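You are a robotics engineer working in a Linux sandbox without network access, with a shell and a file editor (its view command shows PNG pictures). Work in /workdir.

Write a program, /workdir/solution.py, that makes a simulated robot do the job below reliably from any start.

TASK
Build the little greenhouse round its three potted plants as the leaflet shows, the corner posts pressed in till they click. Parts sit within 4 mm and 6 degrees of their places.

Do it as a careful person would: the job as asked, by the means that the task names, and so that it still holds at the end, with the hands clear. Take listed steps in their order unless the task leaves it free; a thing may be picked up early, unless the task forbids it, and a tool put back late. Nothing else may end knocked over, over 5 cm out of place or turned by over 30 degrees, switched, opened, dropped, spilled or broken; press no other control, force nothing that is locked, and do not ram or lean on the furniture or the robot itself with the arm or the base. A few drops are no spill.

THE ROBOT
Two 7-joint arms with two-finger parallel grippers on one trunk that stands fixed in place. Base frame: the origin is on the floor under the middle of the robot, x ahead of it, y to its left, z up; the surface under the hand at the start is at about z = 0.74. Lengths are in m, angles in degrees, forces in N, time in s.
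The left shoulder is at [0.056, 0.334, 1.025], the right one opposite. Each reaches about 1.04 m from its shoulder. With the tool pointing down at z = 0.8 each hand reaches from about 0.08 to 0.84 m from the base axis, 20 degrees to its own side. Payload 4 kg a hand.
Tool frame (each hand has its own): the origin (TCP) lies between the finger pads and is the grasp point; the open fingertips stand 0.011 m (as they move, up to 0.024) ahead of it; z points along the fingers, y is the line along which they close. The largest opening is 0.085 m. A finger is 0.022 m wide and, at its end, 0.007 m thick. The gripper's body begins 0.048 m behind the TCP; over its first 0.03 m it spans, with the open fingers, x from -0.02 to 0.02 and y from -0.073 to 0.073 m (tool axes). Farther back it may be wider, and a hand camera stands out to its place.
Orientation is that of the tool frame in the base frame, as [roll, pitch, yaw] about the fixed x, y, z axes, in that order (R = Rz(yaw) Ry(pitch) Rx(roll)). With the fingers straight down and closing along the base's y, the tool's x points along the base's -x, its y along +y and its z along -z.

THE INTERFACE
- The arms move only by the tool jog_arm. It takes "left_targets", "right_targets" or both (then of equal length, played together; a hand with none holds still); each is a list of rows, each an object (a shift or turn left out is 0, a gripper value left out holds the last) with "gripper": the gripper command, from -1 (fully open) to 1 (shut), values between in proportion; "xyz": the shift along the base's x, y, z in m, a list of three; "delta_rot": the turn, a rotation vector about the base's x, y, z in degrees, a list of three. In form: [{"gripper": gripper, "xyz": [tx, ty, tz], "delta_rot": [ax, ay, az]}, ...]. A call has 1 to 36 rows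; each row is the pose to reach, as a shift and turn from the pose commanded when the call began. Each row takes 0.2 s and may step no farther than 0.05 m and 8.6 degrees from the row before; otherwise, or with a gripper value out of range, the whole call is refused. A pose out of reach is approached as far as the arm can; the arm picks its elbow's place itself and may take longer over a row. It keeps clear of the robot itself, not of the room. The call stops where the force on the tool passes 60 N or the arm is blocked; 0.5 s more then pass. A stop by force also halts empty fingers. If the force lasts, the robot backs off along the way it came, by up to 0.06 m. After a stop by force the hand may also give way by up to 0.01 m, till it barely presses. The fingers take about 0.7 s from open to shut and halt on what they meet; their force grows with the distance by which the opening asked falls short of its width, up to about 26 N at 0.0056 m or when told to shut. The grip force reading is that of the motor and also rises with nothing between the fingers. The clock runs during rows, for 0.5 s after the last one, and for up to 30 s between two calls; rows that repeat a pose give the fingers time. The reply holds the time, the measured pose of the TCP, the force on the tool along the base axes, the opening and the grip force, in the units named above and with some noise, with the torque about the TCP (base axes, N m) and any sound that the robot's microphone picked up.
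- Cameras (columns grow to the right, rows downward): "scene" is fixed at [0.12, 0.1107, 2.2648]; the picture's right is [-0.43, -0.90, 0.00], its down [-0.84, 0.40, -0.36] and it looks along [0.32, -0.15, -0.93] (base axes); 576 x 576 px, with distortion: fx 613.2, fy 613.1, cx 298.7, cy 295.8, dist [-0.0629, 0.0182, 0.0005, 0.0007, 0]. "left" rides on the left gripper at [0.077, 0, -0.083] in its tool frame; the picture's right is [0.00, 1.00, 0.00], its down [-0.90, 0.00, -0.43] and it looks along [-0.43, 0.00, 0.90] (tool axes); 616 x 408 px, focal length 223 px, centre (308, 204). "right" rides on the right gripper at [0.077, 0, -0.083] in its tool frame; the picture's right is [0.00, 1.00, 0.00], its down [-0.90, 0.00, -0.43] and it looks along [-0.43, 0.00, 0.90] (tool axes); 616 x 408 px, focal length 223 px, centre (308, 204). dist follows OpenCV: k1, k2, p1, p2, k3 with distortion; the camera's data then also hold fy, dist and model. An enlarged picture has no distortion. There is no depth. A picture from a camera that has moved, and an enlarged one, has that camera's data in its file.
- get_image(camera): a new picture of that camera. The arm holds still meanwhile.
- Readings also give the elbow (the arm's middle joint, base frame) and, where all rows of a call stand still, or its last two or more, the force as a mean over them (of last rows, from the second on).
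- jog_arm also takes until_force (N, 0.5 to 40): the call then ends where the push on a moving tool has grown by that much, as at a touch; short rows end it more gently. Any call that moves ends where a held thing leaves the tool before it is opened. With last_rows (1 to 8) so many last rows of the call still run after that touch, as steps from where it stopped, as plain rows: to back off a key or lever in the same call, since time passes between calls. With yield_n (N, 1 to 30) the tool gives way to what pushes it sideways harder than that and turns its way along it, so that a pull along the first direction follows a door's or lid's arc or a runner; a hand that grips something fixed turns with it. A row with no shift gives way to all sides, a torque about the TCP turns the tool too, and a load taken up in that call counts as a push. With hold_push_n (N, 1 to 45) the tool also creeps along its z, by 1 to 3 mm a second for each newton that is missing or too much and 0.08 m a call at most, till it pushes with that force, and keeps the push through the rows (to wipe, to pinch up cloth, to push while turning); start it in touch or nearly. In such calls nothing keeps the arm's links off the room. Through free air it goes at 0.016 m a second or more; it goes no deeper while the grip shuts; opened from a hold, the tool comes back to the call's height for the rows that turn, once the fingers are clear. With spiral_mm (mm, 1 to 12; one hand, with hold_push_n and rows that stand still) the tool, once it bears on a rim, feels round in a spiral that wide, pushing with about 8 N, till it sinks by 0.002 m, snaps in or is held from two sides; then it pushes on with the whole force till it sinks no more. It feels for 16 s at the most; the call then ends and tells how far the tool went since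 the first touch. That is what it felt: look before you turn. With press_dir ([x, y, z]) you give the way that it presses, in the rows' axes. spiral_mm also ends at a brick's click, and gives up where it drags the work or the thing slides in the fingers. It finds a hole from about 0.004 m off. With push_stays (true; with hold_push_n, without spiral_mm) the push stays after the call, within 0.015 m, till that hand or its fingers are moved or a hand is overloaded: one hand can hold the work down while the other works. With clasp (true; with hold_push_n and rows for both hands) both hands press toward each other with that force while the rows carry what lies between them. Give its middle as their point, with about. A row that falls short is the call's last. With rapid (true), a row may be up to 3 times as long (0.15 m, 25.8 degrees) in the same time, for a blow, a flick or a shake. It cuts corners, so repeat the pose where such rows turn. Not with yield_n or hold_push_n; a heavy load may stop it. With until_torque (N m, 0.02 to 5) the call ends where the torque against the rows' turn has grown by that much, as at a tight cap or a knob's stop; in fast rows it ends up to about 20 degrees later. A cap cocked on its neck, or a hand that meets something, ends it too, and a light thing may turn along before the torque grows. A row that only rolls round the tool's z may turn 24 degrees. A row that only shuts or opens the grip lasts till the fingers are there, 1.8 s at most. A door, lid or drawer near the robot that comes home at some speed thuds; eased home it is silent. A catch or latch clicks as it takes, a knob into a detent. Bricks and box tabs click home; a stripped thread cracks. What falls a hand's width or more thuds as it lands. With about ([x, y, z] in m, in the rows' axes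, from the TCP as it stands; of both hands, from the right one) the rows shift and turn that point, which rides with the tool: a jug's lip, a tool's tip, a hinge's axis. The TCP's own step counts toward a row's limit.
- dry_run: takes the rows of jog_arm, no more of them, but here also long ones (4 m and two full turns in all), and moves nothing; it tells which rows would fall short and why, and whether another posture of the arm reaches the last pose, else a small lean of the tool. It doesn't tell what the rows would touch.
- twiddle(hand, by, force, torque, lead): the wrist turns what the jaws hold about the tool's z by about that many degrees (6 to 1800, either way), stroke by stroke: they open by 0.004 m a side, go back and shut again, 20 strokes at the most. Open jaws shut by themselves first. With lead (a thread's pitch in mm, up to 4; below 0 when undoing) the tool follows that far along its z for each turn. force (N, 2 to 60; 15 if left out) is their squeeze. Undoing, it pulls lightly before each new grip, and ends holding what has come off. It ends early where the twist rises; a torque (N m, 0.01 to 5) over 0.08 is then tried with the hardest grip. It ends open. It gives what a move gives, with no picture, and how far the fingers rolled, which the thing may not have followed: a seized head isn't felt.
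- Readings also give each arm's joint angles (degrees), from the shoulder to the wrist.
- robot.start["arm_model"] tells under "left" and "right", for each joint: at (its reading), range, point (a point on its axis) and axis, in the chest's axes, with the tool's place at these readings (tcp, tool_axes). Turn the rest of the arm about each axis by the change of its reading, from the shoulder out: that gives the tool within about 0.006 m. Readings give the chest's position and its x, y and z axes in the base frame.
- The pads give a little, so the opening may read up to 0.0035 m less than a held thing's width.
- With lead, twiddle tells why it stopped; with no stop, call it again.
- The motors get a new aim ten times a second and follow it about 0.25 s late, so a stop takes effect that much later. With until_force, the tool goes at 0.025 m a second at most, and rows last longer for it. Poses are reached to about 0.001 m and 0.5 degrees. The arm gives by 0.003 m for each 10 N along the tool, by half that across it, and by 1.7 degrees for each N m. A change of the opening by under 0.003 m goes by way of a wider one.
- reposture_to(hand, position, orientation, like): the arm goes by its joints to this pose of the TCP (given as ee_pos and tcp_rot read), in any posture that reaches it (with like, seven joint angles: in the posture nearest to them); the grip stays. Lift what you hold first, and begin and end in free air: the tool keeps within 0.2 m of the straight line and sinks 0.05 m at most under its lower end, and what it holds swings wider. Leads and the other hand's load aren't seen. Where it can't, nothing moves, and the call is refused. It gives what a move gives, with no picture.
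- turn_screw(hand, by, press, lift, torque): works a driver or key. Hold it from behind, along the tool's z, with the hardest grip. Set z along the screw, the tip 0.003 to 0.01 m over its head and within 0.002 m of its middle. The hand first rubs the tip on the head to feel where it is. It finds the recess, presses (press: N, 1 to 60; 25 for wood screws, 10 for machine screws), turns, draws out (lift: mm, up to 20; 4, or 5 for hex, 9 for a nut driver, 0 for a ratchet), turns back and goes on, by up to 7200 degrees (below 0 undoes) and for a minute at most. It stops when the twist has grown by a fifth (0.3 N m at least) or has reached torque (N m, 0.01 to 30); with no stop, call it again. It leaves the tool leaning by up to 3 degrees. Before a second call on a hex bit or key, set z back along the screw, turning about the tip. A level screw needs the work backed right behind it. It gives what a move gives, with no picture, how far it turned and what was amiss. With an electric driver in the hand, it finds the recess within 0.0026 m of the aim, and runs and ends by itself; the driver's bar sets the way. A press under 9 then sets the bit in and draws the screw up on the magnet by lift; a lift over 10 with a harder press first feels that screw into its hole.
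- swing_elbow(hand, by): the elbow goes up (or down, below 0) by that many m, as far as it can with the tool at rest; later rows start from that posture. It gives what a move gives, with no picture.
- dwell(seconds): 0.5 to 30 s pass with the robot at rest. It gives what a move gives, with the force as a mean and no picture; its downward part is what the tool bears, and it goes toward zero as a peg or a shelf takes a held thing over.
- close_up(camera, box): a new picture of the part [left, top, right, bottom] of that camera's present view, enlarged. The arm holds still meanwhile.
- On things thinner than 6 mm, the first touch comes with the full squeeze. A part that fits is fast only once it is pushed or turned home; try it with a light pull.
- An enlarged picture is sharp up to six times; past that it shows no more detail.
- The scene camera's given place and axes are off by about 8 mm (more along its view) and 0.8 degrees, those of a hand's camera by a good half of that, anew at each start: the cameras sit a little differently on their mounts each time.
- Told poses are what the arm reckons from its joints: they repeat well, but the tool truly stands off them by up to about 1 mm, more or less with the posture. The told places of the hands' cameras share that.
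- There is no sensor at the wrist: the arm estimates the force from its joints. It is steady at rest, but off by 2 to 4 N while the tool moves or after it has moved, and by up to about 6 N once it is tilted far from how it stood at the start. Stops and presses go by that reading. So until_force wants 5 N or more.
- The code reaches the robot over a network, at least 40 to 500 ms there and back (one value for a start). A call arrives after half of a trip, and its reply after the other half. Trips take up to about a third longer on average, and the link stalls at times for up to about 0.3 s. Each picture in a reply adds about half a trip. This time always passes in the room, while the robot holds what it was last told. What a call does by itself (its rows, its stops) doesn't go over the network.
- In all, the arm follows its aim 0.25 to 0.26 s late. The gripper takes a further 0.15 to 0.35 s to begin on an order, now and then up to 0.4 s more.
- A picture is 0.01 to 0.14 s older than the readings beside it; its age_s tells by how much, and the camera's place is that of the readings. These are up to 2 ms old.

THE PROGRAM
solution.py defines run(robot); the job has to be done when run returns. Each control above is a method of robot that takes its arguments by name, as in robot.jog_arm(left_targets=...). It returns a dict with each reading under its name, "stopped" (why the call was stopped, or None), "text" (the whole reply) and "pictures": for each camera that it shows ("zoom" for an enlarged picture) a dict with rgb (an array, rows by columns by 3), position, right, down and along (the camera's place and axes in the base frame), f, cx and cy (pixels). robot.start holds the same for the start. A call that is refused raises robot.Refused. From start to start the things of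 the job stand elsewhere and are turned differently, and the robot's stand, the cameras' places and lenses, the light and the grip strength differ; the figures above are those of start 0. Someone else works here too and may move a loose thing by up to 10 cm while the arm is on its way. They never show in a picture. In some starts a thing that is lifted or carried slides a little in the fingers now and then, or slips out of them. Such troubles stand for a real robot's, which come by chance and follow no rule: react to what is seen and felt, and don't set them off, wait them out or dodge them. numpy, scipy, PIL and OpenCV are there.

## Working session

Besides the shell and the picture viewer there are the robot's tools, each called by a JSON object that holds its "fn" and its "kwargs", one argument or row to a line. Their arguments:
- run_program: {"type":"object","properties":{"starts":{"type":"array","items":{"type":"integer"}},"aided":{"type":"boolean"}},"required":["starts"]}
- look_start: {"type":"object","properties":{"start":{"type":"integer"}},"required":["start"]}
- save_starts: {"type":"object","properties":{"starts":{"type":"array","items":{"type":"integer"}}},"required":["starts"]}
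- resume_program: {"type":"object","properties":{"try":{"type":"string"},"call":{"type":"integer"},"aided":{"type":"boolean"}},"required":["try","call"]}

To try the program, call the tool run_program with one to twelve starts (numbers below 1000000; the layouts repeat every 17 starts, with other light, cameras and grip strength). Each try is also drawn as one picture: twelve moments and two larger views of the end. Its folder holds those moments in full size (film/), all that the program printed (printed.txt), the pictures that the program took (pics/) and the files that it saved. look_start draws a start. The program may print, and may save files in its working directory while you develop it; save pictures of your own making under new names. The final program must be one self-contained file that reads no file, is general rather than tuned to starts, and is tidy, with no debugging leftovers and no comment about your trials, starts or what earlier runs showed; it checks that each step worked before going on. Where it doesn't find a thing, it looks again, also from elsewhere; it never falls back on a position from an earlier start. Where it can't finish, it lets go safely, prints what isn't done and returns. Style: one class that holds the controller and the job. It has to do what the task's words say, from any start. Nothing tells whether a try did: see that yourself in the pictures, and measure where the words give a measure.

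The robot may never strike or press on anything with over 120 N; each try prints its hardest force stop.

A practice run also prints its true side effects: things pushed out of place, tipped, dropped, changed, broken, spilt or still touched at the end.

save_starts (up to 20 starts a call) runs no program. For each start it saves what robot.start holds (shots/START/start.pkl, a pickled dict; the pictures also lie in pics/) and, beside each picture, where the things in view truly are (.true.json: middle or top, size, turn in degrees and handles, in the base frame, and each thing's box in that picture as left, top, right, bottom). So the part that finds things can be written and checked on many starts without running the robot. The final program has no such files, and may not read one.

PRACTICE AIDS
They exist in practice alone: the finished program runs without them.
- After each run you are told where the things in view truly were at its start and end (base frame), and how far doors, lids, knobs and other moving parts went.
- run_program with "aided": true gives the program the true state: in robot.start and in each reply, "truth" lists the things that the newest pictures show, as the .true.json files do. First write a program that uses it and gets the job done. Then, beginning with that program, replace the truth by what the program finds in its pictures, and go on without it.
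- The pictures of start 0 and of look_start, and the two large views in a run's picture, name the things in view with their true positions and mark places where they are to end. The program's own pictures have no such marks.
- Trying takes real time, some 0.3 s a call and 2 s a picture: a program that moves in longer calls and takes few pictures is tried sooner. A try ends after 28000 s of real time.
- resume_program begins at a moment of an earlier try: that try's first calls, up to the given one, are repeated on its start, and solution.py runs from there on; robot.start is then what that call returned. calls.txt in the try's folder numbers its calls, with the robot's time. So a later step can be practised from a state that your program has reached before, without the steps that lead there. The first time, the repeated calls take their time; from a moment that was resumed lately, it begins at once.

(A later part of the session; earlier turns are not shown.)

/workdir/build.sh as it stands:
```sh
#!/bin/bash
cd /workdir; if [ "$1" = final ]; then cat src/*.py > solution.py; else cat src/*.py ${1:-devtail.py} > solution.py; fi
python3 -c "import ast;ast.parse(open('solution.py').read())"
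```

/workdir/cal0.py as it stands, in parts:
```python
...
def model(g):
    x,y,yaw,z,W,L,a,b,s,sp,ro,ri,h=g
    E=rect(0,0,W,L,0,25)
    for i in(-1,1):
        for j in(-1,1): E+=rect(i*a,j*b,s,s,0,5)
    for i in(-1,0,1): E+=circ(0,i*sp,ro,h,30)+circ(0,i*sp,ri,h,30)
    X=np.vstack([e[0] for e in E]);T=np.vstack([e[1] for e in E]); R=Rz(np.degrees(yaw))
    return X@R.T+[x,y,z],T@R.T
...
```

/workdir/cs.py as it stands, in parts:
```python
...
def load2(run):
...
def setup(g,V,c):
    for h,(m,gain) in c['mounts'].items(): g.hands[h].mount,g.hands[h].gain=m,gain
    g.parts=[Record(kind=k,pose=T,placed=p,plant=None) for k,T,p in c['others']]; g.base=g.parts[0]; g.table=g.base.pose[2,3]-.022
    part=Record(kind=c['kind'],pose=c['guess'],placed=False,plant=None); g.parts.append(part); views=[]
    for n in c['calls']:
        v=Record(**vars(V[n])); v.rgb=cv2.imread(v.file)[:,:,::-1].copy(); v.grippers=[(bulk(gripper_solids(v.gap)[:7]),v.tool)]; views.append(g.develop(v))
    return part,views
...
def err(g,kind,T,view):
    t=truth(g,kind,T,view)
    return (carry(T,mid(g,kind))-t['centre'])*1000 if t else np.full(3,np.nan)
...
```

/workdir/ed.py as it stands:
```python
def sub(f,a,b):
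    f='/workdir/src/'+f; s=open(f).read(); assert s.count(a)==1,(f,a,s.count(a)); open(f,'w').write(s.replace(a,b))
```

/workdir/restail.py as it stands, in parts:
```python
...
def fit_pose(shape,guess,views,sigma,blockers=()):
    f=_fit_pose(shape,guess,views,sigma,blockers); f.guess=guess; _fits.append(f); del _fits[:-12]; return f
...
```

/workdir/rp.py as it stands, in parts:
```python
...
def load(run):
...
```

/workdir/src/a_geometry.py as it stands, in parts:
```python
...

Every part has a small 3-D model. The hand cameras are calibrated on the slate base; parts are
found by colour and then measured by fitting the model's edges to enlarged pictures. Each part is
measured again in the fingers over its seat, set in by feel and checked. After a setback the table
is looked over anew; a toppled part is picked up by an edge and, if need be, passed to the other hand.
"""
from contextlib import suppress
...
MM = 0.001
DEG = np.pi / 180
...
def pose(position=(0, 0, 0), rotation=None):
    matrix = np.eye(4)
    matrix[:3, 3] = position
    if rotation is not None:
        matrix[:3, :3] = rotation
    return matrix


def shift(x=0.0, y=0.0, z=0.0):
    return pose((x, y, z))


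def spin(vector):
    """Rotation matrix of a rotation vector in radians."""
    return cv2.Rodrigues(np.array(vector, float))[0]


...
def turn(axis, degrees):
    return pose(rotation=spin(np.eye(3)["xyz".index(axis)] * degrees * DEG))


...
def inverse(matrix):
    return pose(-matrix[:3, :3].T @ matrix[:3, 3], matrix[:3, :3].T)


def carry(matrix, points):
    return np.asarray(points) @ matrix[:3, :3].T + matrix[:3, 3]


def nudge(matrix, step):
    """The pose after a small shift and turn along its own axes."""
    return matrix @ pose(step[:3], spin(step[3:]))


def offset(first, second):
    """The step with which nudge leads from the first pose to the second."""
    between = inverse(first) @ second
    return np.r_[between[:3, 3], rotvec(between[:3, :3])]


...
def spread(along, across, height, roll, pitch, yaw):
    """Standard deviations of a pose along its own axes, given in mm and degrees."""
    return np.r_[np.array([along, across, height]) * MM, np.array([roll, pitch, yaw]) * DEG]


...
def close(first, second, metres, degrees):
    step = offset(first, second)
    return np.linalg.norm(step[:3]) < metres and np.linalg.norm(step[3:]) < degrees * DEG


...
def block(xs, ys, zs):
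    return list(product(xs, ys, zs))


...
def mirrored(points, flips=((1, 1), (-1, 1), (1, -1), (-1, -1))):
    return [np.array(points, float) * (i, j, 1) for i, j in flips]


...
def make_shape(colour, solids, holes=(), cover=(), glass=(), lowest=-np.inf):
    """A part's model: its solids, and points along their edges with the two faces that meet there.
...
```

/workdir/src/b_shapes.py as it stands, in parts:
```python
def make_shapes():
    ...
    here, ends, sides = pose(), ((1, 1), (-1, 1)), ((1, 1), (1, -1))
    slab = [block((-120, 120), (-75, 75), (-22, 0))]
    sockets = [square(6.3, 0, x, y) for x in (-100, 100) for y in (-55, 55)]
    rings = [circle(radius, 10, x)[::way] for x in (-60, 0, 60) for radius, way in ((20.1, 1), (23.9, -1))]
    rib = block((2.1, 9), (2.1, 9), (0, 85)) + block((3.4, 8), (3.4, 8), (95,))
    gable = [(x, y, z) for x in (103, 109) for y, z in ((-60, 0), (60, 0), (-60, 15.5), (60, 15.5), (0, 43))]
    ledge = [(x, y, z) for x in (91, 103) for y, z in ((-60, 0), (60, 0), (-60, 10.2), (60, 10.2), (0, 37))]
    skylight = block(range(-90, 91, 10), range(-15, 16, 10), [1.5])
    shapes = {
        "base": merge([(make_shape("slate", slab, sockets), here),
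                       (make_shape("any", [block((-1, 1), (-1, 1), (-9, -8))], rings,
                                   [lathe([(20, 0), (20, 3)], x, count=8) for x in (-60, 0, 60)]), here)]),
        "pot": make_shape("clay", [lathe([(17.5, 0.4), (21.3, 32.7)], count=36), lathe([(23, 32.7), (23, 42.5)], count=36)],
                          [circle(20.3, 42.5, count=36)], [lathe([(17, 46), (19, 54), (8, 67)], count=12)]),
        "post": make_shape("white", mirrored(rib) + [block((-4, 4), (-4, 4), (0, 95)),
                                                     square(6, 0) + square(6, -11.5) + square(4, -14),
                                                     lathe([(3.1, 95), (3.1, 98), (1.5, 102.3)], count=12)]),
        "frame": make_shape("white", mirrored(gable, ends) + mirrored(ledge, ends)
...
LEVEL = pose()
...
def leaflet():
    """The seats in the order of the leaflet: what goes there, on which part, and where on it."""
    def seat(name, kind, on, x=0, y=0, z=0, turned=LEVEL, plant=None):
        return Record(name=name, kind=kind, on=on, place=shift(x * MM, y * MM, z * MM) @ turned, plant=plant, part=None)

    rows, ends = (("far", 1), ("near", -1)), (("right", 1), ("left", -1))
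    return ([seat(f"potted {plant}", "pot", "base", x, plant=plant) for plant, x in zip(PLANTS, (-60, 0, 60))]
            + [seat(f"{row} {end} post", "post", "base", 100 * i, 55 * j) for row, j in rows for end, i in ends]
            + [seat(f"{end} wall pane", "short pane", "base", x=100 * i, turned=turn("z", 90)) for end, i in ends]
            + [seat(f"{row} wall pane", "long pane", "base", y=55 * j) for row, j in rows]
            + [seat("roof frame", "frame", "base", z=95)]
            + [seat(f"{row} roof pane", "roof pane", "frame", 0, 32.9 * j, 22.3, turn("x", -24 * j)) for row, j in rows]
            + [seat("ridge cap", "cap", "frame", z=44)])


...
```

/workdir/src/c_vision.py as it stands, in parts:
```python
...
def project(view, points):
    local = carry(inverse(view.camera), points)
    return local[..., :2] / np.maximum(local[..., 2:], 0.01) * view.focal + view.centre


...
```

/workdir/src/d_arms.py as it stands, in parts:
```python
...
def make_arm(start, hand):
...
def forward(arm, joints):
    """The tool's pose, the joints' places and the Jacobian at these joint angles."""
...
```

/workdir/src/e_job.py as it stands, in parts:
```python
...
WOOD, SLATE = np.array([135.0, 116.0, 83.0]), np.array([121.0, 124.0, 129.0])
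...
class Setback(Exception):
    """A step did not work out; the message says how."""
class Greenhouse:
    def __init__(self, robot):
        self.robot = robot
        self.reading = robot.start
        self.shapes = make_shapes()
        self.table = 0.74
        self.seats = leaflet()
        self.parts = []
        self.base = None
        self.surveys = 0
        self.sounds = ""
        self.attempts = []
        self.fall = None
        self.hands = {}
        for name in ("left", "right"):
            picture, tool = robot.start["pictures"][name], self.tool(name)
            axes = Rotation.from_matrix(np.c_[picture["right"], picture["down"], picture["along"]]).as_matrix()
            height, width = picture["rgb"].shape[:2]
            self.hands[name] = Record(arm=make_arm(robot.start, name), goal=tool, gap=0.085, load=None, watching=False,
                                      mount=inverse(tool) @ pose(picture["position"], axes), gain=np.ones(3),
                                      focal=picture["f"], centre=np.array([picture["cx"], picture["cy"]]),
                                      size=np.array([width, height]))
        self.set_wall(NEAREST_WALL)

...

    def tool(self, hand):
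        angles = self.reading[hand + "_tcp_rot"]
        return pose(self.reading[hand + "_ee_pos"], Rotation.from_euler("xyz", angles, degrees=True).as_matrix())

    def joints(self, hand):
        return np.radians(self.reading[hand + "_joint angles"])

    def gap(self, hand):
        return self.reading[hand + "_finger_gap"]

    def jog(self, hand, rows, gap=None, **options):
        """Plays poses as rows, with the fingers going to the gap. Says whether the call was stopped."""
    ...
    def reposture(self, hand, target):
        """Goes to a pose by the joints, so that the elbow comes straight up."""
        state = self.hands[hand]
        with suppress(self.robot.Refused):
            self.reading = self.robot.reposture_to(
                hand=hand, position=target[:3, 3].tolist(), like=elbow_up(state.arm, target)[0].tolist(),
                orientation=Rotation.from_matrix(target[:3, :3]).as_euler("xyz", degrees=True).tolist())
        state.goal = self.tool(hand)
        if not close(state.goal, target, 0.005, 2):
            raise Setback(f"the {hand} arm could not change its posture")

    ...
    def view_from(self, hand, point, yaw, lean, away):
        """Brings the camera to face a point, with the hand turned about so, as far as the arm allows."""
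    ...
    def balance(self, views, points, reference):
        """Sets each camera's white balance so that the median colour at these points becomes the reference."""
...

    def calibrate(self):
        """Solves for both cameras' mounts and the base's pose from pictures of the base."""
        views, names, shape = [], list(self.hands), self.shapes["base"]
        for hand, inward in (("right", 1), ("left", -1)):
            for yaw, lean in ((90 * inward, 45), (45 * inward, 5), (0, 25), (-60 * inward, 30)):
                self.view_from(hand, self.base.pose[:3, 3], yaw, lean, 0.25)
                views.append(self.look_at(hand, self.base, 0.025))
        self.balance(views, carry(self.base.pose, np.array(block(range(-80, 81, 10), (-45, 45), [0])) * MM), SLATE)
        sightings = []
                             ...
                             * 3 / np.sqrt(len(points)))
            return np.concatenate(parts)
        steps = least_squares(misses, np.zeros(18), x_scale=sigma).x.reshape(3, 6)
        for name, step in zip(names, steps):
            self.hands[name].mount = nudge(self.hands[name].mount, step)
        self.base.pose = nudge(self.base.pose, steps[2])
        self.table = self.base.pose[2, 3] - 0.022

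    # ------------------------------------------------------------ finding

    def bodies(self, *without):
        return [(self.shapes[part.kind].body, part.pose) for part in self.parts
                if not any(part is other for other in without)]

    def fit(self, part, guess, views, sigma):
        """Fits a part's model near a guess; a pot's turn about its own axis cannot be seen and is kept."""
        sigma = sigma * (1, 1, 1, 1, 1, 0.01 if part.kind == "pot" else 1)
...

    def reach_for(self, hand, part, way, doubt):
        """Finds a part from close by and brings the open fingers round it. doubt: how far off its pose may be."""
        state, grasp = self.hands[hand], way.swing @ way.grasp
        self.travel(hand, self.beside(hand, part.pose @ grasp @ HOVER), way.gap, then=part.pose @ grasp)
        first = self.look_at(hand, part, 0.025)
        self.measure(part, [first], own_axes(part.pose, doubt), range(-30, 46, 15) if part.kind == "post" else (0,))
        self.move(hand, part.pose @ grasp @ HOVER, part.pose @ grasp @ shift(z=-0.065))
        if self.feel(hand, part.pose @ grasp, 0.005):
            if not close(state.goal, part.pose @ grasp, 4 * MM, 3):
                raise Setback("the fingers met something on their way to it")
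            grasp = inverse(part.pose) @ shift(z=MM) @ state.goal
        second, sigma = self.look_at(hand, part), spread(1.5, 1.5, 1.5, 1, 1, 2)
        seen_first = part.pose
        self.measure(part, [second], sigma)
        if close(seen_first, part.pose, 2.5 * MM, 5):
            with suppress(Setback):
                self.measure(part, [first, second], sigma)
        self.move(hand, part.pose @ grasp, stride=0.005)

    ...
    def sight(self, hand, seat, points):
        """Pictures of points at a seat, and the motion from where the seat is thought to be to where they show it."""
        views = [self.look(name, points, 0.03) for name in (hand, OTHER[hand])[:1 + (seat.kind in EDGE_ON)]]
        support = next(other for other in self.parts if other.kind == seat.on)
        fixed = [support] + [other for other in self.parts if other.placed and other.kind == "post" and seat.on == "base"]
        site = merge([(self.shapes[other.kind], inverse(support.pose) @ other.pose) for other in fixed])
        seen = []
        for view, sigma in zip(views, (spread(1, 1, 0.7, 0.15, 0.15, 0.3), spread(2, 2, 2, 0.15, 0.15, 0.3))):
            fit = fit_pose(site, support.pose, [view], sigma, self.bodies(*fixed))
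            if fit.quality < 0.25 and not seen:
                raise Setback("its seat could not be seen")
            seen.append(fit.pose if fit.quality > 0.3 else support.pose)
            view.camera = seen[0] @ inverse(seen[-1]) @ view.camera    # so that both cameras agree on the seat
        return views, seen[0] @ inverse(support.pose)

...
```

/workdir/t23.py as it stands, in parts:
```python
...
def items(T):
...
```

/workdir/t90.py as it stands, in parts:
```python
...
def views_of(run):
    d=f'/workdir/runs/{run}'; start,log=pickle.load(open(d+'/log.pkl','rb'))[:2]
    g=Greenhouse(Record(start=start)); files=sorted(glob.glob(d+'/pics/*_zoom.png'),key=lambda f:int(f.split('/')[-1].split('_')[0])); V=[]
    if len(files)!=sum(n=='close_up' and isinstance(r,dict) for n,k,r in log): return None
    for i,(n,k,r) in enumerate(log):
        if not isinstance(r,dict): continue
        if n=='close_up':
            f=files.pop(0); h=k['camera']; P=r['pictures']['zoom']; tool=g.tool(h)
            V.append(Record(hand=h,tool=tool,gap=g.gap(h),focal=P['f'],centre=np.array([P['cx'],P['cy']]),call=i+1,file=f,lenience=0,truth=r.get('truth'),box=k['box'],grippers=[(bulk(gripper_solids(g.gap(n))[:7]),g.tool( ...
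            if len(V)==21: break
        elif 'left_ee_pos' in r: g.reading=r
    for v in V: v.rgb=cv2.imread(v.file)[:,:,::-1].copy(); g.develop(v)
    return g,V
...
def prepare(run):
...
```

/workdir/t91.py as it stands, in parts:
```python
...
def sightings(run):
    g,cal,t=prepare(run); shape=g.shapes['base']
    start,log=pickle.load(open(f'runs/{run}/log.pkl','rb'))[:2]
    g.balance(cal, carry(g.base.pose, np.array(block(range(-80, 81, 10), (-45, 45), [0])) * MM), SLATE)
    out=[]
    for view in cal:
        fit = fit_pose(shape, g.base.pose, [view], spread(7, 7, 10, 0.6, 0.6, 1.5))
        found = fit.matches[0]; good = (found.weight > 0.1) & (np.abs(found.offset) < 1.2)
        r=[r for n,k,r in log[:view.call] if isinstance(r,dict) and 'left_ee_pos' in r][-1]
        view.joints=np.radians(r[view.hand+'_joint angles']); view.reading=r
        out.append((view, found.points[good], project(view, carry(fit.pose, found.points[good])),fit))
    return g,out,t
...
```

View /workdir/v/a.png

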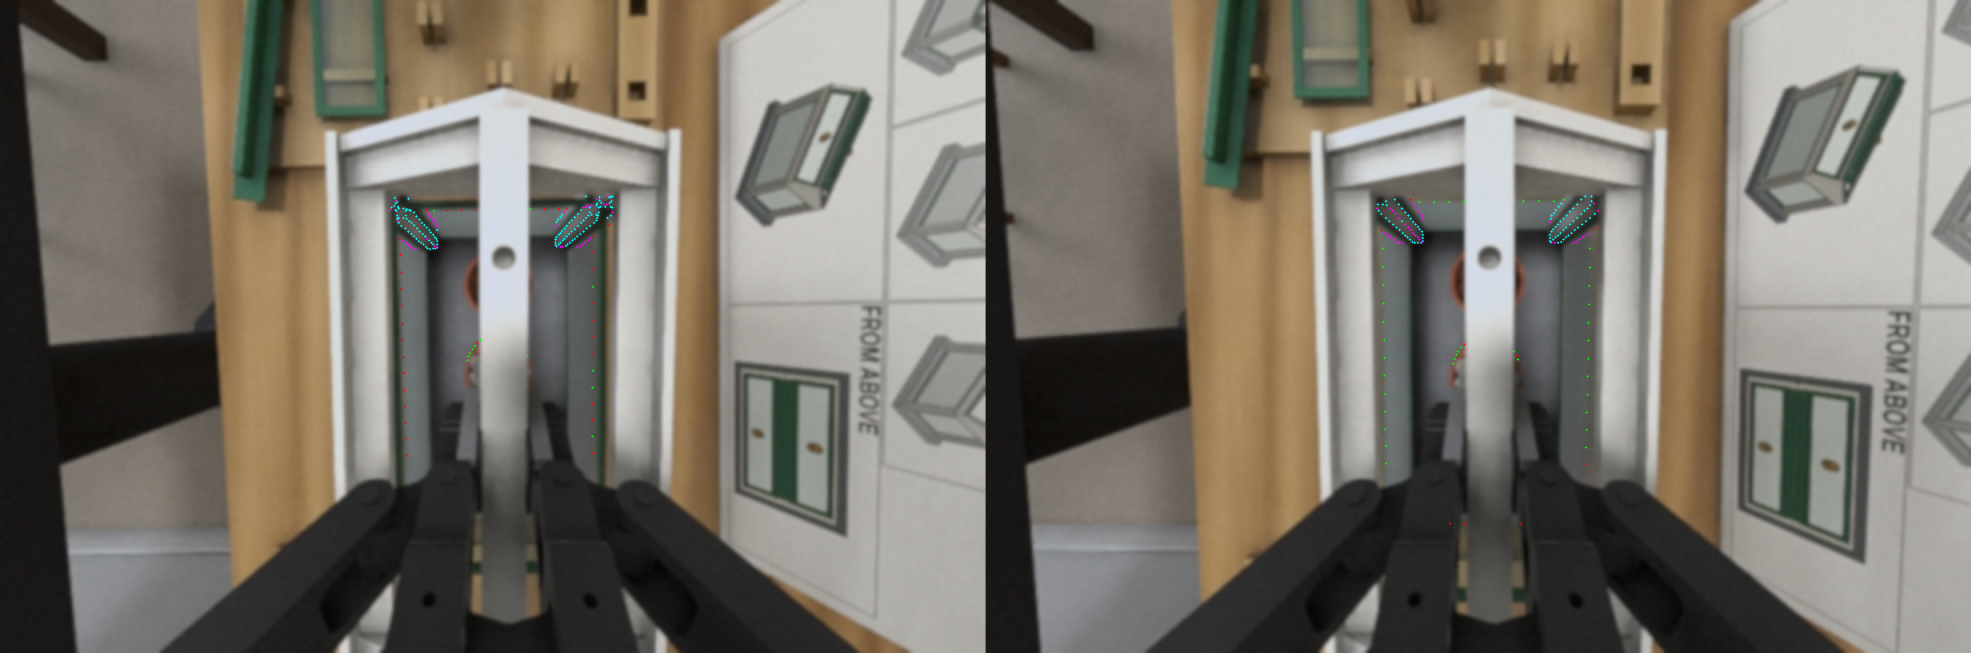

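```bash
cd /workdir && cat > p1.py <<'E'
from ed import sub
sub('a_geometry.py','''Every part has a small 3-D model. The hand cameras are calibrated on the slate base; parts are
found by colour and then measured by fitting the model's edges to enlarged pictures. Each part is
measured again in the fingers over its seat, set in by feel and checked. After a setback the table
is looked over anew; a toppled part is picked up by an edge and, if need be, passed to the other hand.
''','''Every part has a small 3-D model. The hand cameras and the arms are calibrated on the fingers and on
the slate base; parts are found by colour and then measured by fitting the model's edges to enlarged
pictures. Each part is measured again in the fingers over its seat, set in by feel and checked. After
a setback the table is looked over anew; a toppled part is picked up by an edge and, if need be,
passed to the other hand.
''')
sub('a_geometry.py','''def offset(first, second):''','''def displace(matrix, step):
    """The pose after a small shift and turn along the outer axes."""
    return pose(matrix[:3, 3] + step[:3], spin(step[3:]) @ matrix[:3, :3])


def offset(first, second):''')
sub('b_shapes.py','''    shapes = {
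        "base":''','''    pads = [block((-11, near), faces, (-26.35, 6.35)) + block((-9.56, near - 1.44), faces, (9.71,))
            + block((-6.2, near - 4.8), faces, (11.15,)) for near, faces in ((10.6, (42.65, 43.95)), (11, (43.95, 49.15)))]
    shapes = {
        "open fingers": make_shape("any", [solid for layer in pads for solid in mirrored(layer, sides)]),
        "base":''')
sub('e_job.py','''            picture, tool = robot.start["pictures"][name], self.tool(name)
''','''            picture = robot.start["pictures"][name]
''')
sub('e_job.py','''            self.hands[name] = Record(arm=make_arm(robot.start, name), goal=tool, gap=0.085, load=None, watching=False,
                                      mount=inverse(tool) @ pose(picture["position"], axes), gain=np.ones(3),
                                      focal=picture["f"], centre=np.array([picture["cx"], picture["cy"]]),
                                      size=np.array([width, height]))
''','''            state = self.hands[name] = Record(
                arm=make_arm(robot.start, name), errors=np.zeros(7), gap=0.085, load=None, watching=False, gain=np.ones(3),
                focal=picture["f"], centre=np.array([picture["cx"], picture["cy"]]), size=np.array([width, height]))
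            state.goal = self.tool(name)
            state.mount = inverse(state.goal) @ pose(picture["position"], axes)
''')
sub('e_job.py','''    def tool(self, hand):
        angles = self.reading[hand + "_tcp_rot"]
        return pose(self.reading[hand + "_ee_pos"], Rotation.from_euler("xyz", angles, degrees=True).as_matrix())

    def joints(self, hand):
        return np.radians(self.reading[hand + "_joint angles"])
''','''    def tool(self, hand):
        """The tool's pose as the arm tells it, allowing for the errors of its joints."""
        rotation = Rotation.from_euler("xyz", self.reading[hand + "_tcp_rot"], degrees=True).as_matrix()
        return displace(pose(self.reading[hand + "_ee_pos"], rotation), self.jacobian(hand) @ self.hands[hand].errors)

    def joints(self, hand):
        return np.radians(self.reading[hand + "_joint angles"])

    def jacobian(self, hand):
        return forward(self.hands[hand].arm, self.joints(hand))[2]
''')
sub('e_job.py','''close(state.goal, target, 0.005, 2)''','''close(state.goal, target, 0.01, 2)''')
s=open('src/e_job.py').read(); a=s.index('    def calibrate(self):'); b=s.index('    # ------------------------------------------------------------ finding')
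s=s[:a]+'''    def align_camera(self, hand, views):
        """Corrects a camera's mount by where its pictures show the open fingers. Gives the doubt that is left."""
        state = self.hands[hand]
        views = [Record(**{**vars(view), "camera": state.mount, "grippers": []}) for view in views if view.hand == hand]
        fit = max((fit_pose(self.shapes["open fingers"], shift(z=z * MM), views, spread(4, 4, 3, 0.5, 0.5, 0.5))
                   for z in range(-15, 16, 5)), key=lambda fit: fit.agreement)
        if fit.quality < 0.65:
            return spread(8, 8, 12, 1, 1, 1)
        state.mount = inverse(fit.pose) @ state.mount
        return spread(0.25, 0.25, 0.25, 0.5, 0.5, 0.5)

    def calibrate(self):
        """Solves for the base's pose, the cameras' mounts and the errors of the joints from pictures of the base."""
        views, shape = [], self.shapes["base"]
        for hand, inward in (("right", 1), ("left", -1)):
            for yaw, lean in ((90 * inward, 45), (45 * inward, 5), (0, 25), (-60 * inward, 30)):
                self.view_from(hand, self.base.pose[:3, 3], yaw, lean, 0.25)
                views.append(self.look_at(hand, self.base, 0.025))
                views[-1].jacobian = self.jacobian(hand)
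        doubts = [np.r_[self.align_camera(hand, views), np.full(7, 0.1 * DEG)] for hand in self.hands]
        sigma = np.concatenate([spread(20, 20, 10, 0.05, 0.05, 5), *doubts])
        self.balance(views, carry(self.base.pose, np.array(block(range(-80, 81, 10), (-45, 45), [0])) * MM), SLATE)
        sightings = {hand: [] for hand in self.hands}
        for view in views:
            fit = fit_pose(shape, self.base.pose, [view], spread(7, 7, 10, 0.6, 0.6, 1.5))
            if fit.quality > 0.5:
                found = fit.matches[0]
                points = found.points[(found.weight > 0.1) & (np.abs(found.offset) < 1.2)]
                sightings[view.hand].append((view, points, project(view, carry(fit.pose, points))))
        if min(map(len, sightings.values())) < 3:
            raise Setback("the cameras could not be calibrated on the base")

        def misses(steps):
            parts, base = [steps / sigma], nudge(self.base.pose, steps[:6])
            for (hand, state), step in zip(self.hands.items(), steps[6:].reshape(2, -1)):
                for view, points, pixels in sightings[hand]:
                    camera = nudge(displace(view.tool, view.jacobian @ step[6:]), step[:6]) @ state.mount
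                    trial = Record(camera=camera, focal=view.focal, centre=view.centre)
                    parts.append((project(trial, carry(base, points)) - pixels).ravel() * 3 / np.sqrt(len(points)))
            return np.concatenate(parts)
        steps = least_squares(misses, np.zeros(len(sigma)), x_scale=sigma).x
        for state, step in zip(self.hands.values(), steps[6:].reshape(2, -1)):
            state.mount, state.errors = nudge(LEVEL, step[:6]) @ state.mount, state.errors + step[6:]
        self.base.pose = nudge(self.base.pose, steps[:6])
        self.table = self.base.pose[2, 3] - 0.022

'''+s[b:]
open('src/e_job.py','w').write(s)
sub('e_job.py','''            if not close(state.goal, part.pose @ grasp, 4 * MM, 3):''','''            if not close(state.goal, part.pose @ grasp, (6 if len(self.attempts) > 1 else 4) * MM, 3):''')
sub('e_job.py','''            if fit.quality < 0.25 and not seen:
''','''            if fit.quality < 0.25 and not seen and seat.kind != "frame":    # the frame hides most of its seat
''')
sub('b_shapes.py','''            + [seat(f"{row} roof pane", "roof pane", "frame", 0, 32.9 * j, 22.3, turn("x", -24 * j)) for row, j in rows]
''','''            + [seat(f"{rank} roof pane", "roof pane", "frame", 0, 32.9 * j, 22.3, turn("x", -24 * j))
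               for rank, j in (("first", 1), ("second", -1))]
''')
E
python3 p1.py && cat src/*.py | awk 'length>124{print NR": "length}' 
cat > t98.py <<'E'
# replay: new calibration, then the close measurements against the truth
from t90 import *
def replay(run):
    g,cal,t=prepare(run); log=pickle.load(open(f'runs/{run}/log.pkl','rb'))[1]
    def reading(call): return [r for n,k,r in log[:call] if isinstance(r,dict) and 'left_ee_pos' in r][-1]
    it=iter(cal); g.view_from=lambda *a:None
    def look_at(*a):
        v=next(it); g.reading=reading(v.call); return v
    g.look_at=look_at; t0=time.process_time(); g.calibrate(); t0=time.process_time()-t0
    g2,V,cases,_=load2(run); E=[]
    for c in cases:
        if c['who']!='reach_for' or len(c['calls'])!=2: continue
        part,views=setup(g2,V,c)
        for v in views: v.lenience=.45
        old=g2.fit(part,c['guess'],views,spread(2,2,2,1,1,2))
        for v in views:
            g.reading=reading(v.call); v.tool=g.tool(v.hand); v.camera=v.tool@g.hands[v.hand].mount; v.grippers=[(v.grippers[0][0],v.tool)]
        new=g2.fit(part,c['guess'],views,spread(2,2,2,1,1,2))
        E.append(np.r_[err(g2,c['kind'],old.pose,views[-1]),err(g2,c['kind'],new.pose,views[-1]),old.quality,new.quality])
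    E=np.array(E); print(run,f'{t0:.1f}s base',((g.base.pose[:3,3]-t['centre'])*1000-(0,0,6)).round(1),'n',len(E),'rms old',np.sqrt(np.nanmean(E[:,:3]**2,0)).round(1),'new',np.sqrt(np.nanmean(E[:,3:6]**2,0)).round(1),'q',E[:,6:].mean(0).round(3),flush=True)
for run in sys.argv[1:]:
    try: replay(run)
    except Exception as e: print(run,repr(e))
E
(python3 t98.py 042_start523 042_start513 038_start412 021_start242 019_start227 017_start208 > o1.txt &  python3 t98.py 020_start231 020_start233 021_start240 019_start220 017_start215 037_start400 > o2.txt; wait; cat o1.txt o2.txt)
```

```text
042_start523 1.2s base [ 0.1  0.5 -0. ] n 16 rms old [1.1 2.4 3.1] new [0.4 0.8 1.6] q [0.871 0.882]
042_start513 1.1s base [ 0.3 -0.1 -0.4] n 17 rms old [0.4 0.5 0.8] new [0.3 0.3 0.8] q [0.863 0.891]
038_start412 1.1s base [-0.   0.1 -0.4] n 7 rms old [1.1 0.6 0.5] new [0.2 0.2 0.7] q [0.859 0.856]
021_start242 1.1s base [ 0.4 -0.1 -0.4] n 11 rms old [0.8 0.8 1.2] new [0.4 0.4 0.9] q [0.816 0.829]
019_start227 IndexError('too many indices for array: array is 1-dimensional, but 2 were indexed')
017_start208 IndexError('too many indices for array: array is 1-dimensional, but 2 were indexed')
020_start231 IndexError('too many indices for array: array is 1-dimensional, but 2 were indexed')
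020_start233 IndexError('too many indices for array: array is 1-dimensional, but 2 were indexed')
021_start240 1.1s base [ 0.2 -0.4 -0.6] n 11 rms old [1.7 1.1 1.5] new [1.5 0.9 1.1] q [0.829 0.834]
019_start220 IndexError('too many indices for array: array is 1-dimensional, but 2 were indexed')
017_start215 IndexError('too many indices for array: array is 1-dimensional, but 2 were indexed')
037_start400 1.2s base [ 0.3 -0.7 -0.7] n 11 rms old [1.1 0.7 1.3] new [0.4 0.6 0.8] q [0.869 0.878]
```

```bash
cd /workdir && ./build.sh
```

```text
(no output)
```

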